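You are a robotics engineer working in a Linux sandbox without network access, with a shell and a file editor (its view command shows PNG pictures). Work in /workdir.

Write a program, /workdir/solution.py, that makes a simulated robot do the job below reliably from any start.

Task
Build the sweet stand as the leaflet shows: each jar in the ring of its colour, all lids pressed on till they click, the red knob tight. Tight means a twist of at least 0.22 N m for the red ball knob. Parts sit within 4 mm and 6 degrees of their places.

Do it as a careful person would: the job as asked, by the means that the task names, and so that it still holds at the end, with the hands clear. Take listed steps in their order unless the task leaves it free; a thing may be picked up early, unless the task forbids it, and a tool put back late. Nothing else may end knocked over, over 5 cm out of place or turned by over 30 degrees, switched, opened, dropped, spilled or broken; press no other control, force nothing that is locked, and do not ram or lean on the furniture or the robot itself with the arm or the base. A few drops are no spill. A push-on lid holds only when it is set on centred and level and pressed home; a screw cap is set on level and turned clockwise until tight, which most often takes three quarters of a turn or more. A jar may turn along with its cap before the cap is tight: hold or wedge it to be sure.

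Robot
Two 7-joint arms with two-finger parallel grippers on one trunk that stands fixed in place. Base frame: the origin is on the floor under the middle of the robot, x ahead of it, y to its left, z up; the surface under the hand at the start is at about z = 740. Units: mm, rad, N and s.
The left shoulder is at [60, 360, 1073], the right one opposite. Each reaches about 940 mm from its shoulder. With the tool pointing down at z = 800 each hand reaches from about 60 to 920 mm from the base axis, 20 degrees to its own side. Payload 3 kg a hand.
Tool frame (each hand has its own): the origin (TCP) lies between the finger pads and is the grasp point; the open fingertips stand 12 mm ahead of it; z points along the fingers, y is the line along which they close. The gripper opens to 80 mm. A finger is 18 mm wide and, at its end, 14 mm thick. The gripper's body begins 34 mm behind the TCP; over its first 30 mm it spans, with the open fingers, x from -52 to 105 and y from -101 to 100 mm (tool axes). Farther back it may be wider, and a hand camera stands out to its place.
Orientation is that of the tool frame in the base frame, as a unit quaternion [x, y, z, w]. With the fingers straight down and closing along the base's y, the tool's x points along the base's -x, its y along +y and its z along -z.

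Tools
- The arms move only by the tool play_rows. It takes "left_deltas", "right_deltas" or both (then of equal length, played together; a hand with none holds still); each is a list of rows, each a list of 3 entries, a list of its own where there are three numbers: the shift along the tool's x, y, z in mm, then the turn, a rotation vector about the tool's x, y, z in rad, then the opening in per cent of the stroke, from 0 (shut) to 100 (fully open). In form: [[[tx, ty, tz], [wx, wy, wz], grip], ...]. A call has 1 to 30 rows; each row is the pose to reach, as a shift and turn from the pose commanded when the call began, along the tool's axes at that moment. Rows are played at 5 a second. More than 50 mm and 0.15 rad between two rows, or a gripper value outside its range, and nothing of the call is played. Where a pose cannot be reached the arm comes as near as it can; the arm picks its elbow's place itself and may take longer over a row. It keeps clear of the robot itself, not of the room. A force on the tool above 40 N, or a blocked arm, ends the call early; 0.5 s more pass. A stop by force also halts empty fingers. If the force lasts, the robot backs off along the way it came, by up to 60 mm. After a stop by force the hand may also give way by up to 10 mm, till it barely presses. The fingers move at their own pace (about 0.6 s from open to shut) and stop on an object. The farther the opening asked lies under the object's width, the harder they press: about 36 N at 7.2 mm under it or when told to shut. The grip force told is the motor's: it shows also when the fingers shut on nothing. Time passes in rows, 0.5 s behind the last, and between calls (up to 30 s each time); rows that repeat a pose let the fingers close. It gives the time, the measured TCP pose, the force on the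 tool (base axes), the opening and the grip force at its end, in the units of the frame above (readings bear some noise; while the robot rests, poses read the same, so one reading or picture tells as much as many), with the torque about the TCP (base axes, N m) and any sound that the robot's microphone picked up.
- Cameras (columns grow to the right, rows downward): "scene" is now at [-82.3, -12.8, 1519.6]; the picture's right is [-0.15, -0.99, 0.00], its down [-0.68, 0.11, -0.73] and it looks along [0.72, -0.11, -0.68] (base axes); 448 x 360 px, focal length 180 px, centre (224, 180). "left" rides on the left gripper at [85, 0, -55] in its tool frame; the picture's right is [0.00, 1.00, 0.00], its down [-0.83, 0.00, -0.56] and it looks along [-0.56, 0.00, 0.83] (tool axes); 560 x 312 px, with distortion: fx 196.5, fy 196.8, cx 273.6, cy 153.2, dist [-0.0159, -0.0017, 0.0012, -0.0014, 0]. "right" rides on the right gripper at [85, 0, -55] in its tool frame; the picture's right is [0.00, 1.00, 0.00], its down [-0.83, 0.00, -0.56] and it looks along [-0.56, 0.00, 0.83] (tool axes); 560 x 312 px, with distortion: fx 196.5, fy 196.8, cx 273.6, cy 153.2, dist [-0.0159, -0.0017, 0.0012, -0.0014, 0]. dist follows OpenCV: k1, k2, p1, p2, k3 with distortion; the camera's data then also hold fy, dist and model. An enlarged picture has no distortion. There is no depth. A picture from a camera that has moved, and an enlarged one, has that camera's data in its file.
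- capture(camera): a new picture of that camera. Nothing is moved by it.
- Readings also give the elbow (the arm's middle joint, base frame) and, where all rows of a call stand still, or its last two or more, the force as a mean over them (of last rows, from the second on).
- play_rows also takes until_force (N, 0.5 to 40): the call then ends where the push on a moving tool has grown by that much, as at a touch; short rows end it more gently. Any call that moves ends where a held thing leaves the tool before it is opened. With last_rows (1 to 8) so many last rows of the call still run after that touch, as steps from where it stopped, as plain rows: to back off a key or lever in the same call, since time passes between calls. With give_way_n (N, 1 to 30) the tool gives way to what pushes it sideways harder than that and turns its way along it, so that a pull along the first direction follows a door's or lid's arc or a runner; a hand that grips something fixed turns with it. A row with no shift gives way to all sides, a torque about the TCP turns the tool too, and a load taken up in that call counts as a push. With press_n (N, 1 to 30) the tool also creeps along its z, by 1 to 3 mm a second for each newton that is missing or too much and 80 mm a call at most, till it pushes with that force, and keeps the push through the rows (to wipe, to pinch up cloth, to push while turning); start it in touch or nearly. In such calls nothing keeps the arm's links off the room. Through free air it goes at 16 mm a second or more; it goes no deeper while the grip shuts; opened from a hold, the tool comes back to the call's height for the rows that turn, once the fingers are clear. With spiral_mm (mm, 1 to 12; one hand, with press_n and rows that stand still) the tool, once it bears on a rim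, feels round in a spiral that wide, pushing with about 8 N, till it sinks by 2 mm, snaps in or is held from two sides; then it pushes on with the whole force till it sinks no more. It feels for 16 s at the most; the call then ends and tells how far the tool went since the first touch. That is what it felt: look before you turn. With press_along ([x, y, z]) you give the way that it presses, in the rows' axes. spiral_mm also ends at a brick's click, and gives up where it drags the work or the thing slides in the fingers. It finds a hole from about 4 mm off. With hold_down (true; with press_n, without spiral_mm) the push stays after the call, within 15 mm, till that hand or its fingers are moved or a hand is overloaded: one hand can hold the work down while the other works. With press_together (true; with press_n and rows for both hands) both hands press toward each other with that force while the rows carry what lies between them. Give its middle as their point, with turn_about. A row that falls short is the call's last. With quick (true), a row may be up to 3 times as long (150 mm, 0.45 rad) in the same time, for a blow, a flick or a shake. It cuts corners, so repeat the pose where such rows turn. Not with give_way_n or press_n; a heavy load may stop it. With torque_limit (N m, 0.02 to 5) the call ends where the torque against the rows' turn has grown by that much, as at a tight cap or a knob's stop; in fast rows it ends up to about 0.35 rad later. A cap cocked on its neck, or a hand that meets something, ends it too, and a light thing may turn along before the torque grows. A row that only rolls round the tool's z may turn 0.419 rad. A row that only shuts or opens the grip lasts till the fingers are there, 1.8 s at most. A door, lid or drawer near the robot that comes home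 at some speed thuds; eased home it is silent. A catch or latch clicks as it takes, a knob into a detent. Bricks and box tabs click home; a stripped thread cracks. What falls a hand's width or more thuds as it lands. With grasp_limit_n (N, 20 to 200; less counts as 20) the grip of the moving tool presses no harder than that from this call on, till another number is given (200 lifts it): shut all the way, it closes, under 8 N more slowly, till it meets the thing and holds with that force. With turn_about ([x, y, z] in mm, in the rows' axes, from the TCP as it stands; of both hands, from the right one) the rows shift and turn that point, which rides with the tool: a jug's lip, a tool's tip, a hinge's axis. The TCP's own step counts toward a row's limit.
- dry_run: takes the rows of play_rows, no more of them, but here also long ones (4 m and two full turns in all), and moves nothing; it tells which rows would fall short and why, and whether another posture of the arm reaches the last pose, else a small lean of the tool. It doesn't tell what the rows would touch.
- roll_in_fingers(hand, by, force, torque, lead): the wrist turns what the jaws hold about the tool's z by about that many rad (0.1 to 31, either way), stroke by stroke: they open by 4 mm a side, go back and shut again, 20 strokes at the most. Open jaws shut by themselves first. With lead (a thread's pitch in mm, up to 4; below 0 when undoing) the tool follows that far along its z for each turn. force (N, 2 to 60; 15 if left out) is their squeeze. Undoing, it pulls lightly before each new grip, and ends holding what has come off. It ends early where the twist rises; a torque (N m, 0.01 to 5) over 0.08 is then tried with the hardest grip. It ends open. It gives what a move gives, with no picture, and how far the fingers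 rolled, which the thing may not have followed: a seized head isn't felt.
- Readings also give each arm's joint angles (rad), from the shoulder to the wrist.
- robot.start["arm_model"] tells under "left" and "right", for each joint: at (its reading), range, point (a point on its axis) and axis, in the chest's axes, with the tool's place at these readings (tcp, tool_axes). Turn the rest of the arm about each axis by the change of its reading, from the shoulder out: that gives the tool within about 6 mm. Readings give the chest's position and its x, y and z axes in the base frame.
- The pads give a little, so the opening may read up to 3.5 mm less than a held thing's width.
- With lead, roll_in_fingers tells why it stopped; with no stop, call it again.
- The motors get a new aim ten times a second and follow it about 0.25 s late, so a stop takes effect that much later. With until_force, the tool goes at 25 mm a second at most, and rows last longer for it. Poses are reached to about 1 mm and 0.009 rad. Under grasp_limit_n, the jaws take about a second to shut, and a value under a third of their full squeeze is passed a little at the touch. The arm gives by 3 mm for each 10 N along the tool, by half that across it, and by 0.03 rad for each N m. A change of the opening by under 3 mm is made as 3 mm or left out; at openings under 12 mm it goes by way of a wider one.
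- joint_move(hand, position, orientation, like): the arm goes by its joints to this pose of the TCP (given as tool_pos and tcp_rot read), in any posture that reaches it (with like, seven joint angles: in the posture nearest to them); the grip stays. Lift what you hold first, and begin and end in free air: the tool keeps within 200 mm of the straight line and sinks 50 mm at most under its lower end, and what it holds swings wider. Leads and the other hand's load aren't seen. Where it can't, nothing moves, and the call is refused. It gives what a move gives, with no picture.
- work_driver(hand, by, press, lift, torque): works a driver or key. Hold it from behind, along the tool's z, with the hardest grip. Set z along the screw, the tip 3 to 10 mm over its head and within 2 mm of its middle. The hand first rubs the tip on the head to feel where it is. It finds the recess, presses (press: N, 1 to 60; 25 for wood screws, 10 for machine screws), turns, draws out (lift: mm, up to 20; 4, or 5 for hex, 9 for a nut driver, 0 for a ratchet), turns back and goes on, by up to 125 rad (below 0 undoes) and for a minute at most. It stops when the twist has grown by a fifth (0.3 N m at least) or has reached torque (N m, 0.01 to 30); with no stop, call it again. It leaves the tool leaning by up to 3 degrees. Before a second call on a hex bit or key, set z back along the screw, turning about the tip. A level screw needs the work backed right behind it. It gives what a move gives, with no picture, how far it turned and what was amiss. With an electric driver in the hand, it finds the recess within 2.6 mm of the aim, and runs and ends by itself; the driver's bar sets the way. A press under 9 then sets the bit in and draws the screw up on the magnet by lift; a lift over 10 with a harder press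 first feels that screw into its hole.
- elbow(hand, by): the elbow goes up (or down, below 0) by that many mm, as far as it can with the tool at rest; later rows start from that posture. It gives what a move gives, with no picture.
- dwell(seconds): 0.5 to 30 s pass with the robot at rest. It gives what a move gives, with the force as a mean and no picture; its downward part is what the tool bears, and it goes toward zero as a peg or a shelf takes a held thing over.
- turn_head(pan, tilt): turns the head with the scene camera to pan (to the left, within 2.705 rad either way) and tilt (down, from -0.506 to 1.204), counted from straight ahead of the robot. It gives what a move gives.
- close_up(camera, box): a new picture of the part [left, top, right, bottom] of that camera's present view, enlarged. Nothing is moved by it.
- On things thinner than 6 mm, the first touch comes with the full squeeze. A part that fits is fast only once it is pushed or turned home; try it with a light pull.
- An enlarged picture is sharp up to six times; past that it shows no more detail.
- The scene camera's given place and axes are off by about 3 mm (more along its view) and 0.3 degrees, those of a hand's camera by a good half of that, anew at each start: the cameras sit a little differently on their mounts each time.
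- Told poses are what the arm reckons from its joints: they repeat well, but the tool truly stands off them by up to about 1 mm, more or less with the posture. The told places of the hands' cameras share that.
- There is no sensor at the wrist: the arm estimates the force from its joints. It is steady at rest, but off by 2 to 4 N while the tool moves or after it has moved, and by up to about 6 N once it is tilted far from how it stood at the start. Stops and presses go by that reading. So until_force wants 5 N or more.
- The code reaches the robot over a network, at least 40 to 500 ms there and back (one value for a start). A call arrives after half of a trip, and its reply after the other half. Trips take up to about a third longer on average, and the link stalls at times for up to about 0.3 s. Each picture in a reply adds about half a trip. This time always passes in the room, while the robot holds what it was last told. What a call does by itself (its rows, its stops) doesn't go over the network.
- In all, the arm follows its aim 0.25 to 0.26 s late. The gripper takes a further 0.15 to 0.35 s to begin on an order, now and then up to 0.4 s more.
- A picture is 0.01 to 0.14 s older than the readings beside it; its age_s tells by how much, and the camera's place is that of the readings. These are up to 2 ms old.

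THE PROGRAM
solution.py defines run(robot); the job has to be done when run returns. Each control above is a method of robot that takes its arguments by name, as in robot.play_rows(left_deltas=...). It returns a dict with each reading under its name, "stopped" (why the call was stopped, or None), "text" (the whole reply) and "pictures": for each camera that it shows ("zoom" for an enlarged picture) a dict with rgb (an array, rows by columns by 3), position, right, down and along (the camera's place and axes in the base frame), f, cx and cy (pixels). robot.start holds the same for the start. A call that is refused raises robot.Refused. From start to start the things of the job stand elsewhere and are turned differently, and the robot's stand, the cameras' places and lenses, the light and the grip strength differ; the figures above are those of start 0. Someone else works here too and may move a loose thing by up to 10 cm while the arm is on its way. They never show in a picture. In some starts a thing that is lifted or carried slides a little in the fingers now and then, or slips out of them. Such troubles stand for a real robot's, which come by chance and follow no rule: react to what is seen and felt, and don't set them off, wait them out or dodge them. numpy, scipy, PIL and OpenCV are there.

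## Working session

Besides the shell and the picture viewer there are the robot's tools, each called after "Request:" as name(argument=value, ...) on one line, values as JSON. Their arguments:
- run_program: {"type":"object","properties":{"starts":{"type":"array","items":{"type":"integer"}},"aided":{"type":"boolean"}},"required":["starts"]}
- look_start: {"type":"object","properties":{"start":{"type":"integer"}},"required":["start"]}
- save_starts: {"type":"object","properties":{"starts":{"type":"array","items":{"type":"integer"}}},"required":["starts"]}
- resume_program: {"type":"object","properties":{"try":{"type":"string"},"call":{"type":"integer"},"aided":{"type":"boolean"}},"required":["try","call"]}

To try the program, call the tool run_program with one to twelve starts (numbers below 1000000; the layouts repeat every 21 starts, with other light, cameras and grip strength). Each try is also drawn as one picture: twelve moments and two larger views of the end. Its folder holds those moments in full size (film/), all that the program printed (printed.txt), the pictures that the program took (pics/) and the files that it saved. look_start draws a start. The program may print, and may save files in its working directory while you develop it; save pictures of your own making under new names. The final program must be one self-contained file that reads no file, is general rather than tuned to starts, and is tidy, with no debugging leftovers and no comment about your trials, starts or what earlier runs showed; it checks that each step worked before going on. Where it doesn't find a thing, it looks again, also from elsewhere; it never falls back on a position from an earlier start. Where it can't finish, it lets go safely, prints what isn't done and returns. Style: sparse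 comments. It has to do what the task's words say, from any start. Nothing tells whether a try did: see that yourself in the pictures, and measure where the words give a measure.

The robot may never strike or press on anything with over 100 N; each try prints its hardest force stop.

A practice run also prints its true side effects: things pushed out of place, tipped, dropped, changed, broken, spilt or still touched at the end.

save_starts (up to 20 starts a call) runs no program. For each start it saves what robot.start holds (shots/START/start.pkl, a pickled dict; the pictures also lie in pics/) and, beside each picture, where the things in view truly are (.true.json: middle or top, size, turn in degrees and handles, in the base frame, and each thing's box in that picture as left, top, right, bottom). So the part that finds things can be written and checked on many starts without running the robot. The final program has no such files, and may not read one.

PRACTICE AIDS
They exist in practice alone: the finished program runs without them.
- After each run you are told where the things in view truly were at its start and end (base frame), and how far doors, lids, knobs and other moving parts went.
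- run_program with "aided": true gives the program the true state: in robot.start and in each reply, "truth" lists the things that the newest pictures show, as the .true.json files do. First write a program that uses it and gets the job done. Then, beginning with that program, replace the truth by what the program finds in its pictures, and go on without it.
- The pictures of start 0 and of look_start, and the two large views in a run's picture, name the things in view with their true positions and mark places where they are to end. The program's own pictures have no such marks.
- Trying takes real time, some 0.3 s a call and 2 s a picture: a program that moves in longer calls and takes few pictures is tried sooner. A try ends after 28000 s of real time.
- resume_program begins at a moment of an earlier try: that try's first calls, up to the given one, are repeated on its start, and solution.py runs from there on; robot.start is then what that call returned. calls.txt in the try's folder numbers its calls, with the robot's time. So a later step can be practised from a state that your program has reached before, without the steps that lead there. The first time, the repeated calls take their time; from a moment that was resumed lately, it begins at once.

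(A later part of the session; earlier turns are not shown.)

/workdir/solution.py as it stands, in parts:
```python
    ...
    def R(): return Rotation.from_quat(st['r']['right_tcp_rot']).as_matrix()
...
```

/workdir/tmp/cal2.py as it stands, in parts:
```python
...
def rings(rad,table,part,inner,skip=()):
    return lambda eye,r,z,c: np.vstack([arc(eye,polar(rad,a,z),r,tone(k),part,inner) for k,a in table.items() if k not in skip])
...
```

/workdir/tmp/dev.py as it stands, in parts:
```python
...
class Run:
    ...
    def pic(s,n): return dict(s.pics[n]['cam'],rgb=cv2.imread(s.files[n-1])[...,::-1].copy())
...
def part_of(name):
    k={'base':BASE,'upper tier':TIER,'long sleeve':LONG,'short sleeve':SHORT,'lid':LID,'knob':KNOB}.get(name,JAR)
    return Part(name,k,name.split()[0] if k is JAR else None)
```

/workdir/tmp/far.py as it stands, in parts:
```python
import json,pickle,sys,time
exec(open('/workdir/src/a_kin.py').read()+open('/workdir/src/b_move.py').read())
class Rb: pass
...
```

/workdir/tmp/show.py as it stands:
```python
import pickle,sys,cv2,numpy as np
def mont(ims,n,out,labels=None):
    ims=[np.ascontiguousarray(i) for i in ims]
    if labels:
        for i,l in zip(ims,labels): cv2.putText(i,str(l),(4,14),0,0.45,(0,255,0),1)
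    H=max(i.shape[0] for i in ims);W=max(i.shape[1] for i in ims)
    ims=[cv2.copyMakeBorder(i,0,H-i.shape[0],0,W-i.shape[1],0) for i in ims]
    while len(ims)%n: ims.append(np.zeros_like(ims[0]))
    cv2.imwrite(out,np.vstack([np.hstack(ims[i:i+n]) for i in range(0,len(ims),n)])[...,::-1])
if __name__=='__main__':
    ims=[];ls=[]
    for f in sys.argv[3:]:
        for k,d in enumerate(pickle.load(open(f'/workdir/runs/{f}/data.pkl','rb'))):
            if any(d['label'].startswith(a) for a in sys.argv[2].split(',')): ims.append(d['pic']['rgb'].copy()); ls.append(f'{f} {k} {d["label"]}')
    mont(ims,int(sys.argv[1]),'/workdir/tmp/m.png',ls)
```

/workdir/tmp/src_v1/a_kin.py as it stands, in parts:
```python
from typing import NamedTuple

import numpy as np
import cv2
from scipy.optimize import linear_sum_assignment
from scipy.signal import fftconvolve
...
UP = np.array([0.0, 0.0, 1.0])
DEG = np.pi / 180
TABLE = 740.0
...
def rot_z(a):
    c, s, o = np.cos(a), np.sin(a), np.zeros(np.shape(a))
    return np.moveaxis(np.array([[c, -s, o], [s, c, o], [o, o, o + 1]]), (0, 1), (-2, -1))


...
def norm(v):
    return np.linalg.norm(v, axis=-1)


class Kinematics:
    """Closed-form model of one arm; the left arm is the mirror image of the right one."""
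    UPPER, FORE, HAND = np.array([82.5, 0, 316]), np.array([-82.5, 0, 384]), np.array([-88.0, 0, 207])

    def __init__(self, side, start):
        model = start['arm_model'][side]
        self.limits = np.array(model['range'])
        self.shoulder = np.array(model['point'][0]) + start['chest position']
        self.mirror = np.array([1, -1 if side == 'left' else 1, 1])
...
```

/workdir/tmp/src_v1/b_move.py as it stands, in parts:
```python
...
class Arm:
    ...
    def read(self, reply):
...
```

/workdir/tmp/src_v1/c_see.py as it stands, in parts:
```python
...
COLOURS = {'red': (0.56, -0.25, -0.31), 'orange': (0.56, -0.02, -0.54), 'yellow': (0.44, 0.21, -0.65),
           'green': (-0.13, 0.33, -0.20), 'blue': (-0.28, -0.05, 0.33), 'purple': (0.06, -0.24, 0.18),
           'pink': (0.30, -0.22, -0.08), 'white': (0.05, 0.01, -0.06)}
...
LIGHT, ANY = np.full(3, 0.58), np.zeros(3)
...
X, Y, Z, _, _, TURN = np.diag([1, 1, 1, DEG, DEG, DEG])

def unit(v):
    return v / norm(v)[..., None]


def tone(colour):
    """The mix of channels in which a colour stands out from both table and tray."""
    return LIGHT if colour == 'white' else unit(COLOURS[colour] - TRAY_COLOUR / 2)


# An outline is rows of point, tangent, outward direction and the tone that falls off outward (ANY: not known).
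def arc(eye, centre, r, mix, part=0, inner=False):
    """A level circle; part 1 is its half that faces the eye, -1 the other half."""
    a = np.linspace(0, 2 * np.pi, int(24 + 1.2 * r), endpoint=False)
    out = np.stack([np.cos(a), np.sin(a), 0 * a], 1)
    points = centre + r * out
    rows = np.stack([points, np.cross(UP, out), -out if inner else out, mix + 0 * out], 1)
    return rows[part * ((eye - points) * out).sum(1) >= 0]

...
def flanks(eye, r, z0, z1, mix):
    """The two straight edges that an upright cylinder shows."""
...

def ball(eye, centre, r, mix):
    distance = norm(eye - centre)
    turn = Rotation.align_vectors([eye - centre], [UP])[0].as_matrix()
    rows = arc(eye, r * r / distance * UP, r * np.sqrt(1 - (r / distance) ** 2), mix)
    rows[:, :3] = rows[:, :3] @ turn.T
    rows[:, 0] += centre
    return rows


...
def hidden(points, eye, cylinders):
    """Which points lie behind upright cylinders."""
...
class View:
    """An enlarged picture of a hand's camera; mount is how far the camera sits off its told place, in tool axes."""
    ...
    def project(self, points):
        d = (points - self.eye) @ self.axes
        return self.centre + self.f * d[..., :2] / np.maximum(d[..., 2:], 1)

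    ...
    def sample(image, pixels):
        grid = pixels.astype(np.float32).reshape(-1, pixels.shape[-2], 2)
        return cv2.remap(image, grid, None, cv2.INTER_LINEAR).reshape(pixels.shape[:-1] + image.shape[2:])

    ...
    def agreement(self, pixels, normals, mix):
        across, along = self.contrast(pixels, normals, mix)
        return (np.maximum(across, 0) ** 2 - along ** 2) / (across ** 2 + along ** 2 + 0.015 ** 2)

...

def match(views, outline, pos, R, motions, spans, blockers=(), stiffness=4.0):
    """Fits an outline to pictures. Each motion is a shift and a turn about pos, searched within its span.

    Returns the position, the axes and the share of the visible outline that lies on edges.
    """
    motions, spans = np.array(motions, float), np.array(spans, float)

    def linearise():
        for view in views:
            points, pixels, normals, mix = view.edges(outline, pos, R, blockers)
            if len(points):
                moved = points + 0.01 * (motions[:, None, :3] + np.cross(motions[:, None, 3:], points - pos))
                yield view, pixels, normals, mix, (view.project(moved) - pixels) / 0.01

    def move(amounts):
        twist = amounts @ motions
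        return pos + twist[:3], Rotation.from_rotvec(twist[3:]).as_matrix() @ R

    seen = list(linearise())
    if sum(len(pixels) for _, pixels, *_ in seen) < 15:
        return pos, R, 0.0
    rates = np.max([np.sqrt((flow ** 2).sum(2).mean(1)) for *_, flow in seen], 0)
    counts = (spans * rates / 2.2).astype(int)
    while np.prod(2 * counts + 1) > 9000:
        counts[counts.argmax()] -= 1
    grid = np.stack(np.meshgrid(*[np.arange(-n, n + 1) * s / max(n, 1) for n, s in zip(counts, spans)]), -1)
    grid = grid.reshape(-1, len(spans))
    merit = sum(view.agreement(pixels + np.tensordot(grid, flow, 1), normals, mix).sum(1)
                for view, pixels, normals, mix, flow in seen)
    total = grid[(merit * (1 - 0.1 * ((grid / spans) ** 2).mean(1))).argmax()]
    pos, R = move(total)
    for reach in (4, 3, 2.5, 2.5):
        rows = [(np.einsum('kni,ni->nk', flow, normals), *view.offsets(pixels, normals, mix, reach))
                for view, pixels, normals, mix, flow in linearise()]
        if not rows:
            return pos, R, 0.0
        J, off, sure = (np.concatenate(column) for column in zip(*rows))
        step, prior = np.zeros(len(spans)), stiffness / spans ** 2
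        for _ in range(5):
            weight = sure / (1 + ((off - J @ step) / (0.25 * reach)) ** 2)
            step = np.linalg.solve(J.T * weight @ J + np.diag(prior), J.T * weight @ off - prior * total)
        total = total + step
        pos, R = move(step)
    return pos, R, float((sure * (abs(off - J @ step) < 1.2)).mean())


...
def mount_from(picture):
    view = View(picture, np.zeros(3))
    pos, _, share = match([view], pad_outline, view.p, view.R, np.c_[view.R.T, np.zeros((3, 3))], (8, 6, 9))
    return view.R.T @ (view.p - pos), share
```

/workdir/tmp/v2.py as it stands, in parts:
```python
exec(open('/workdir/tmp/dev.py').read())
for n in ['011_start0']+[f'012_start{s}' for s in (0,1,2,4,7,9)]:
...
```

```bash
cd /workdir && export OPENBLAS_NUM_THREADS=1; python3 - <<'E'
def sub(path, pairs):
    s=open(path).read()
    for a,b in pairs:
        assert s.count(a)==1,(path,a,s.count(a))
        s=s.replace(a,b)
    open(path,'w').write(s)
sub('src/a_kin.py',[("from typing import NamedTuple\n\nimport numpy as np\nimport cv2\n",
 '"""Builds the sweet stand: jars, lids, sleeves, upper tier and knob, in the order of the leaflet."""\nfrom functools import cache\nfrom typing import NamedTuple\n\nimport cv2\nimport numpy as np\n'),
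 ("""class Kinematics:""","""def unit(v):
    return v / norm(v)[..., None]


def polar(r, azimuth, z):
    return np.array([r * np.cos(azimuth * DEG), r * np.sin(azimuth * DEG), z])


def heading(R):
    return np.arctan2(R[1, 0] - R[0, 1], R[0, 0] + R[1, 1])


def tilt(R):
    return np.arccos(np.clip(R[..., 2, 2], -1, 1))


class Kinematics:""")])
sub('src/c_see.py',[("""def unit(v):
    return v / norm(v)[..., None]


""",""),
("""def ball(eye, centre, r, mix):
    distance = norm(eye - centre)
    turn = Rotation.align_vectors([eye - centre], [UP])[0].as_matrix()
    rows = arc(eye, r * r / distance * UP, r * np.sqrt(1 - (r / distance) ** 2), mix)
    rows[:, :3] = rows[:, :3] @ turn.T
    rows[:, 0] += centre
    return rows
""","""def ball(eye, centre, r, squash):
    sight = (eye - centre) / [1, 1, squash]
    turn = Rotation.align_vectors([sight], [UP])[0].as_matrix()
    rows = arc(eye, r * r / norm(sight) * UP, r * np.sqrt(1 - (r / norm(sight)) ** 2), ANY)
    rows[:, :3] = rows[:, :3] @ turn.T * [1, 1, squash]
    rows[:, 0] += centre
    return rows
"""),
("""def match(views, outline, pos, R, motions, spans, blockers=(), stiffness=4.0):
    \"\"\"Fits an outline to pictures. Each motion is a shift and a turn about pos, searched within its span.

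    Returns the position, the axes and the share of the visible outline that lies on edges.
    \"\"\"
""","""class Fit(NamedTuple):
    pos: np.ndarray
    R: np.ndarray
    share: float  # of the visible outline that lies on edges
    in_view: bool = True


def turn_about(point, axis):
    return DEG * np.r_[np.cross(point, axis), axis]


def match(views, outline, pos, R, motions, spans, blockers=()):
    \"\"\"Fits an outline to pictures. Each motion is a shift and a turn about pos, searched within its span.\"\"\"
"""),
("""    if sum(len(pixels) for _, pixels, *_ in seen) < 15:
        return pos, R, 0.0
""","""    if sum(len(pixels) for _, pixels, *_ in seen) < 22:
        return Fit(pos, R, 0.0, False)
"""),
("""            return pos, R, 0.0
        J,""","""            return Fit(pos, R, 0.0)
        J,"""),
("stiffness / spans ** 2","50 / spans ** 2"),
("    return pos, R, float((sure * (abs(off - J @ step) < 1.2)).mean())","    return Fit(pos, R, float((sure * (abs(off - J @ step) < 1.2)).mean()))"),
("""    pos, _, share = match([view], pad_outline, view.p, view.R, np.c_[view.R.T, np.zeros((3, 3))], (8, 6, 9))
    return view.R.T @ (view.p - pos), share""","""    fit = match([view], pad_outline, view.p, view.R, np.c_[view.R.T, np.zeros((3, 3))], (8, 6, 9))
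    return view.R.T @ (view.p - fit.pos), fit.share"""),
])
E
cat > src/d_parts.py <<'E'


class Kind(NamedTuple):
    shape: tuple  # cylinders as radius, bottom, top
    grip: float = 0  # height of the grasp over the foot
    width: float = 0  # opening when held
    wide: float = 0  # opening on the way in
    pitches: tuple = ()  # how the fingers may lean when the part is fitted
    rise: float = 0  # height over its place from which it comes straight down


JAR = Kind(((27, 0, 57), (21.5, 57, 75)), 70, 41, 56, (0, 10, 5, 20, 30, 35), 60)
LID = Kind(((25.5, 0, 13), (8, 13, 28)), 21.5, 14.6, 34, (0, 10, 5, 20, 30, 35), 50)
LONG = Kind(((10, 0, 125),), 113, 19.4, 40, (55, 60), 256)
SHORT = Kind(((10, 0, 60),), 46, 19.4, 40, (0, 10, 20), 90)
TIER = Kind(((86, 0, 13), (12, 0, 40)), 25, 23.7, 42, (-45, -50, -40), 132)
KNOB = Kind(((16.5, 0, 36),), 21, 32, 50, (0,), 38)
BASE = Kind(((112, 0, 44),))
ROD = Kind(((5, 0, 269),))

PLATE, TIER_PLATE, RING_HEIGHT, LID_SEAT, ROD_TOP = 36, 5, 8, 66, 269
STACK = {LONG: 36, TIER: 161, SHORT: 201, KNOB: 261}
LOWER = {'blue': 36, 'green': -36, 'orange': 108, 'yellow': -108, 'red': 180}
UPPER = {'purple': 0, 'white': 120, 'pink': -120}


class Part:
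    def __init__(self, name, kind, colour=None):
        self.name, self.kind, self.colour = name, kind, colour
        self.radius, self.height = kind.shape[0][0], kind.shape[-1][2]
        self.pos, self.R = None, np.eye(3)
        self.seat = None  # where it was last meant to go
        self.on_stand = False  # rides with the base
        self.fitted = False
        self.astray = False  # has to be looked for round its last place
        self.misses = 0

    def cylinders(self):
        if tilt(self.R) > 4 * DEG:
            balls = self.balls()
            return [(x, y, r + 2, z - r, z + r) for (x, y, z), r in zip(self.pos + balls[:, :3] @ self.R.T, balls[:, 3])]
        x, y, z = self.pos
        return [(x, y, r, z + z0, z + z1) for r, z0, z1 in self.kind.shape]

    def balls(self):
        rows = []
        for r, z0, z1 in self.kind.shape:
            if r < 17:
                rows += [(0, 0, z, r) for z in np.linspace(z0 + 6, z1 - 6, int((z1 - z0) / 8) + 1)]
            else:
                rows += [(*polar(r - 6, a, z), 6.5) for a in np.linspace(0, 360, int(0.6 * r), endpoint=False)
                         for z in np.linspace(z0 + 6, z1 - 6, int((z1 - z0) / 16) + 1)]
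        return np.array(rows, float)

    def stands_at(self, seat):
        return norm((self.pos - seat)[:2]) < 3.5 and abs(self.pos[2] - seat[2]) < 3.5 and tilt(self.R) < 4 * DEG

    def ring(self, colour):
        """Middle of the floor of one of this plate's rings."""
        local = polar(76, LOWER[colour], PLATE) if self.kind is BASE else polar(52, UPPER[colour], TIER_PLATE)
        return self.pos + self.R @ local

    def outline(self, eye):
        top = self.height * UP
        if self.kind is BASE:
            rows = [arc(eye, PLATE * UP, 111.7, ANY)] + [ring(eye, polar(76, a, PLATE), c) for c, a in LOWER.items()]
        elif self.kind is ROD:
            rows = [arc(eye, top, 2.9, ANY), flanks(eye, 4.7, ROD_TOP - 40, ROD_TOP - 11, ANY)]
        elif self.kind is TIER:
            rows = [ring(eye, polar(52, UPPER[c], TIER_PLATE), c) for c in ('purple', 'pink')]
            rows += [arc(eye, TIER_PLATE * UP, 86, ANY), arc(eye, top, 12, ANY)]
        elif self.kind is JAR:
            mix = ANY if self.colour == 'white' else tone(self.colour)
            rows = [arc(eye, 16.5 * UP, 26.8, mix, 1), arc(eye, 36.4 * UP, 26.8, ANY, 1), arc(eye, 3.6 * UP, 26.8, ANY, 1),
                    flanks(eye, 26.8, 8, 55, ANY), arc(eye, 74.6 * UP, 20.6, ANY, -1)]
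        elif self.kind is LID:
            rim = arc(eye, 10.7 * UP, 25.1, ANY, int(eye[2] < 30))
            rows = [rim[~hidden(rim[:, 0], eye, [(0, 0, 8.5, 11, 28)])], arc(eye, 0.2 * UP, 25, ANY, 1),
                    flanks(eye, 25, 0, 11, ANY), arc(eye, 27.3 * UP, 7.2, ANY, -1 if eye[2] > 40 else 1)]
        elif self.kind is KNOB:
            head, neck = ball(eye, 21 * UP, 16.7, 0.935), arc(eye, np.zeros(3), 9, ANY, 1)
            rows = [head[abs(head[:, 0, 2] - 22) < 13], neck[~hidden(neck[:, 0], eye, [(0, 0, 16, 12, 28)])]]
        else:
            rows = [flanks(eye, 10, 0, self.height, ANY), arc(eye, top, 9.9, ANY, int(eye[2] < top[2] + 15))]
            if eye[2] > top[2] + 15:
                rows += [arc(eye, top, 5.4, LIGHT, inner=True)]
        return np.vstack(rows)

    def fit(self, views, span, blockers=()):
        """Its place in these views, within span of where it is thought to be."""
        motions, spans = ([X, Y, TURN], (span, span, 4)) if self.kind in (BASE, TIER) else ([X, Y], (span, span))
        return match(views, self.outline, self.pos, self.R, motions, spans, blockers)

    def fit_freely(self, views, pos, R, span, blockers):
        """Like fit, from any guess and with height and tilt left open."""
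        fit = match(views, self.outline, pos, R, [X, Y, Z], (span, span, 6), blockers)
        turns = [turn_about(0.35 * self.height * R[:, 2], axis) for axis in R.T[:3 if self.kind is TIER else 2]]
        if fit.share > 0.2:
            fit = match(views, self.outline, fit.pos, fit.R, [X, Y, *turns], [3, 3] + [14] * len(turns), blockers)
            fit = match(views, self.outline, fit.pos, fit.R, [X, Y, Z, *turns], [3, 3, 4] + [5] * len(turns), blockers)
        return fit
E
cat > src/e_survey.py <<'E'


class TopView:
    """Pictures from above, laid on level planes over the table."""
    STEP = 2.0
    CELLS = np.stack(np.meshgrid(np.arange(440, 1000, STEP), np.arange(-760, 440, STEP), indexing='ij'), -1)
    TRAY = np.array([317.0, 308.0])

    def __init__(self, views):
        self.views = views
        self.room = np.full(self.CELLS.shape[:2], np.inf)

    def layers(self, z):
        cells = np.dstack([self.CELLS, np.full(self.CELLS.shape[:2], z)])
        for view in self.views:
            pixels = view.project(cells)
            yield view.sample(view.tones, pixels), view.sample(view.free, pixels) > 0.9

    @staticmethod
    def slope(image, blur):
        down, right = np.gradient(cv2.GaussianBlur(image.astype(np.float32), (0, 0), blur))
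        return down + 1j * right

    def offsets(self, reach):
        steps = self.STEP * np.arange(-int(reach / self.STEP), int(reach / self.STEP) + 1)
        return np.add.outer(steps, 1j * steps)

    def circles(self, z, radii, mix, blur=0.7, power=1):
        """How well level circles are outlined around each cell; a negative radius is a hole, power 2 takes any edge."""
        total, count = 0, 0.7
        for tones, seen in self.layers(z):
            slope = self.slope(tones @ mix, blur)
            total, count = total + seen * (-slope / (abs(slope) + 0.025)) ** power, count + seen
        offset, kernel = self.offsets(max(radii) + 4), 0
        for r in radii:
            rim = np.maximum(0, 1 - abs(abs(offset) - abs(r)) / self.STEP)
            kernel = kernel + rim / rim.sum() * (-np.sign(r) * np.exp(-1j * np.angle(offset))) ** power
        return fftconvolve(total / count, kernel / len(radii), 'same').real

    def sweets(self, z):
        """How lumpy and of what colour each cell is."""
        lumps, colour, count = 0, 0, 1e-6
        for tones, seen in self.layers(z):
            slope = self.slope(tones @ LIGHT, 0.5)
            slope = seen * slope / (abs(slope) + 0.06)
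            energy, a, b = (cv2.GaussianBlur(m, (0, 0), 3) for m in (abs(slope) ** 2, (slope ** 2).real, (slope ** 2).imag))
            lumps, count = lumps + seen * np.log(energy - np.hypot(a, b) + 0.01), count + seen
            colour = colour + seen[..., None] * (tones - tones.mean(2, keepdims=True))
        lumps = np.exp((lumps + 0.3 * np.log(0.01)) / (count + 0.3))
        return cv2.GaussianBlur(lumps, (0, 0), 5), cv2.GaussianBlur(colour / count[..., None], (0, 0), 4)

    def trays(self):
        """Corners of the two blue trays, the left one first."""
        blue, count = 0, 1e-6
        for tones, seen in self.layers(TABLE + 10):
            blue, count = blue + seen * (tones[..., 2] - tones[..., 0] > 0.25), count + seen
        yaws, covers = np.arange(-9, 9.1, 1.5) * DEG, []
        for yaw in yaws:
            offset = self.offsets(200) * np.exp(-1j * yaw)
            inside = (abs(offset.real) < self.TRAY[0] / 2) & (abs(offset.imag) < self.TRAY[1] / 2)
            covers.append(fftconvolve(blue / count, inside / inside.sum(), 'same'))
        trays = []
        for side in (1, -1):
            cover = np.array(covers) * (side * (self.CELLS[..., 1] + 170) > 150)
            k, i, j = np.unravel_index(cover.argmax(), cover.shape)
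            if cover.max() > 0.2:
                trays.append(cv2.boxPoints((self.CELLS[i, j].tolist(), self.TRAY.tolist(), yaws[k] / DEG)))
        return trays

    def claim(self, score, radius, least):
        """The best cell that no other part takes up, if it is good enough."""
        score = np.where(self.room > radius - 4, score, -1)
        if score.max() < least:
            return None
        cell = self.CELLS.reshape(-1, 2)[score.argmax()]
        self.keep_off(cell, radius)
        return cell

    def keep_off(self, pos, radius):
        self.room = np.minimum(self.room, norm(self.CELLS - pos[:2]) - radius)

    def find(self, parts, trays):
        """Fits for those of the parts that are seen standing on the table or the trays."""
        lumps, colours = self.sweets(TABLE + 55)
        detectors = {
            BASE: lambda: (self.circles(TABLE + PLATE, [112], LIGHT, power=2), 0.3),
            TIER: lambda: (self.circles(TABLE + 8, [86], LIGHT), 0.48),
            LONG: lambda: (self.circles(TABLE + 127, [10, -5.5], LIGHT, 0.5), 0.43),
            SHORT: lambda: (self.circles(TABLE + 62, [10, -5.5], LIGHT, 0.5), 0.45),
            LID: lambda: (self.circles(TABLE + 14, [25.5], LIGHT) - lumps / 2, 0.44),
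            KNOB: lambda: (self.circles(TABLE + 24, [17], tone('red'), 1) - lumps, 0.35)}
        found = {}
        for kind, detector in detectors.items():
            wanted = [part for part in parts if part.kind is kind]
            if wanted:
                score, least = detector()
                found.update({part: self.claim(score, part.radius, least) for part in wanted})
        jars = [part for part in parts if part.kind is JAR]
        lumps[(self.CELLS[..., 0] > 900) & (self.CELLS[..., 1] < -200)] = 0
        cells = [cell for cell in (self.claim(lumps, 24, 0.18) for _ in jars) if cell is not None]
        if cells:
            seen = colours[tuple(((cells - self.CELLS[0, 0]) / self.STEP).astype(int).T)]
            misfit = norm(seen[:, None] - [COLOURS[jar.colour] for jar in jars])
            found.update({jars[j]: cells[i] for i, j in zip(*linear_sum_assignment(misfit ** 2)) if misfit[i, j] < 0.4})
        return {part: self.refine(part, cell, trays) for part, cell in found.items() if cell is not None}

    def refine(self, part, cell, trays):
        pos = np.append(cell, TABLE if part.kind is BASE else floor_at(cell, trays))
        if part.kind not in (BASE, TIER):
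            span = 8 if part.kind is JAR else 4
            return match(self.views, part.outline, pos, np.eye(3), [X, Y], (span, span))
        turns = rot_z(np.arange(0, 360, 3) * DEG)
        merit = [sum(view.agreement(*edges[1:]).sum() for view in self.views
                     for edges in [view.edges(part.outline, pos, R, ())] if len(edges[0])) for R in turns]
        return match(self.views, part.outline, pos, turns[np.argmax(merit)], [X, Y, TURN], (4, 4, 4))


def depth_in(trays, xy):
    return max(cv2.pointPolygonTest(tray, (float(xy[0]), float(xy[1])), True) for tray in trays)


def floor_at(xy, trays):
    return TABLE + 4 * (depth_in(trays, xy) > 0)
E
cat > tmp/t7.py <<'E'
exec(open('/workdir/tmp/dev.py').read())
def allparts(): return [Part('base',BASE),Part('upper tier',TIER),Part('long sleeve',LONG),Part('short sleeve',SHORT),Part('knob',KNOB)]+[Part(c+' jar',JAR,c) for c in COLOURS]+[Part('lid',LID) for _ in range(8)]
for n in sys.argv[1:]:
    r=Run(n); ks=[k for k,d in r.pics.items() if 'survey' in d['by']][:9]
    top=TopView([View(r.pic(k),r.pics[k]['mount']) for k in ks]); t0=time.time(); T=top.trays()
    print(n,[np.round(t.mean(0)).tolist()+[round(np.arctan2(*(t[2]-t[1])[::-1])/DEG,1)] for t in T],round(time.time()-t0,1),[mount_from(r.pic(k))[0]-r.pics[ks[0 if k==1 else -1]]['mount'] for k in (1,2)])
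    F=top.find(allparts(),T); print('  ',len(F),' '.join(f'{p.name[:5]} {f.share:.2f}' for p,f in F.items()))
E
python3 tmp/t7.py 011_start0 012_start1 012_start2 012_start4 012_start7 012_start9
```

```text
011_start0 [[714.0, 142.0, np.float32(0.0)], [694.0, -456.0, np.float32(0.0)]] 0.8 [array([ 0.,  0., -0.]), array([0., 0., 0.])]
   21 base 0.86 upper 0.82 long  0.78 short 0.75 lid 0.73 lid 0.73 lid 0.82 lid 0.73 lid 0.77 lid 0.78 lid 0.80 lid 0.77 knob 0.85 white 0.60 green 0.63 pink  0.58 orang 0.62 red j 0.60 yello 0.70 purpl 0.68 blue  0.61
012_start1 [[716.0, 104.0, np.float32(-3.0)], [716.0, -502.0, np.float32(0.0)]] 0.4 [array([ 0.01,  0.  , -0.  ]), array([ 0.01, -0.  , -0.  ])]
   21 base 0.71 upper 0.86 long  0.88 short 0.64 lid 0.77 lid 0.82 lid 0.71 lid 0.73 lid 0.72 lid 0.81 lid 0.81 lid 0.78 knob 0.73 white 0.56 green 0.58 pink  0.48 red j 0.50 orang 0.53 yello 0.56 purpl 0.62 blue  0.55
012_start2 [[724.0, 104.0, np.float32(-1.5)], [716.0, -506.0, np.float32(-4.5)]] 0.4 [array([-0.01, -0.  ,  0.  ]), array([-0.01, -0.  ,  0.  ])]
   21 base 0.76 upper 0.83 long  0.63 short 0.61 lid 0.68 lid 0.74 lid 0.67 lid 0.74 lid 0.65 lid 0.69 lid 0.63 lid 0.72 knob 0.89 white 0.54 green 0.51 pink  0.51 orang 0.51 red j 0.49 yello 0.60 purpl 0.65 blue  0.59
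012_start4 [[732.0, 158.0, np.float32(1.5)], [708.0, -452.0, np.float32(1.5)]] 0.3 [array([ 0., -0., -0.]), array([ 0.01,  0.  , -0.  ])]
   21 base 0.87 upper 0.80 long  0.79 short 0.77 lid 0.71 lid 0.76 lid 0.77 lid 0.74 lid 0.69 lid 0.71 lid 0.71 lid 0.68 knob 0.94 pink  0.59 white 0.64 green 0.70 red j 0.61 orang 0.66 yello 0.65 purpl 0.68 blue  0.60
012_start7 [[718.0, 108.0, np.float32(0.0)], [718.0, -512.0, np.float32(-1.5)]] 0.4 [array([ 0.01, -0.  , -0.  ]), array([-0.,  0.,  0.])]
   21 base 0.79 upper 0.83 long  0.79 short 0.71 lid 0.78 lid 0.80 lid 0.82 lid 0.79 lid 0.77 lid 0.72 lid 0.75 lid 0.70 knob 0.90 white 0.61 green 0.57 red j 0.61 pink  0.53 orang 0.63 purpl 0.75 blue  0.71 yello 0.67
012_start9 [[718.0, 180.0, np.float32(0.0)], [720.0, -446.0, np.float32(4.5)]] 0.5 [array([-0., -0.,  0.]), array([-0.01,  0.  ,  0.  ])]
   21 base 0.82 upper 0.81 long  0.82 short 0.83 lid 0.80 lid 0.71 lid 0.77 lid 0.83 lid 0.77 lid 0.85 lid 0.81 lid 0.80 knob 0.84 white 0.61 pink  0.63 red j 0.62 green 0.61 yello 0.71 purpl 0.66 blue  0.61 orang 0.67
```

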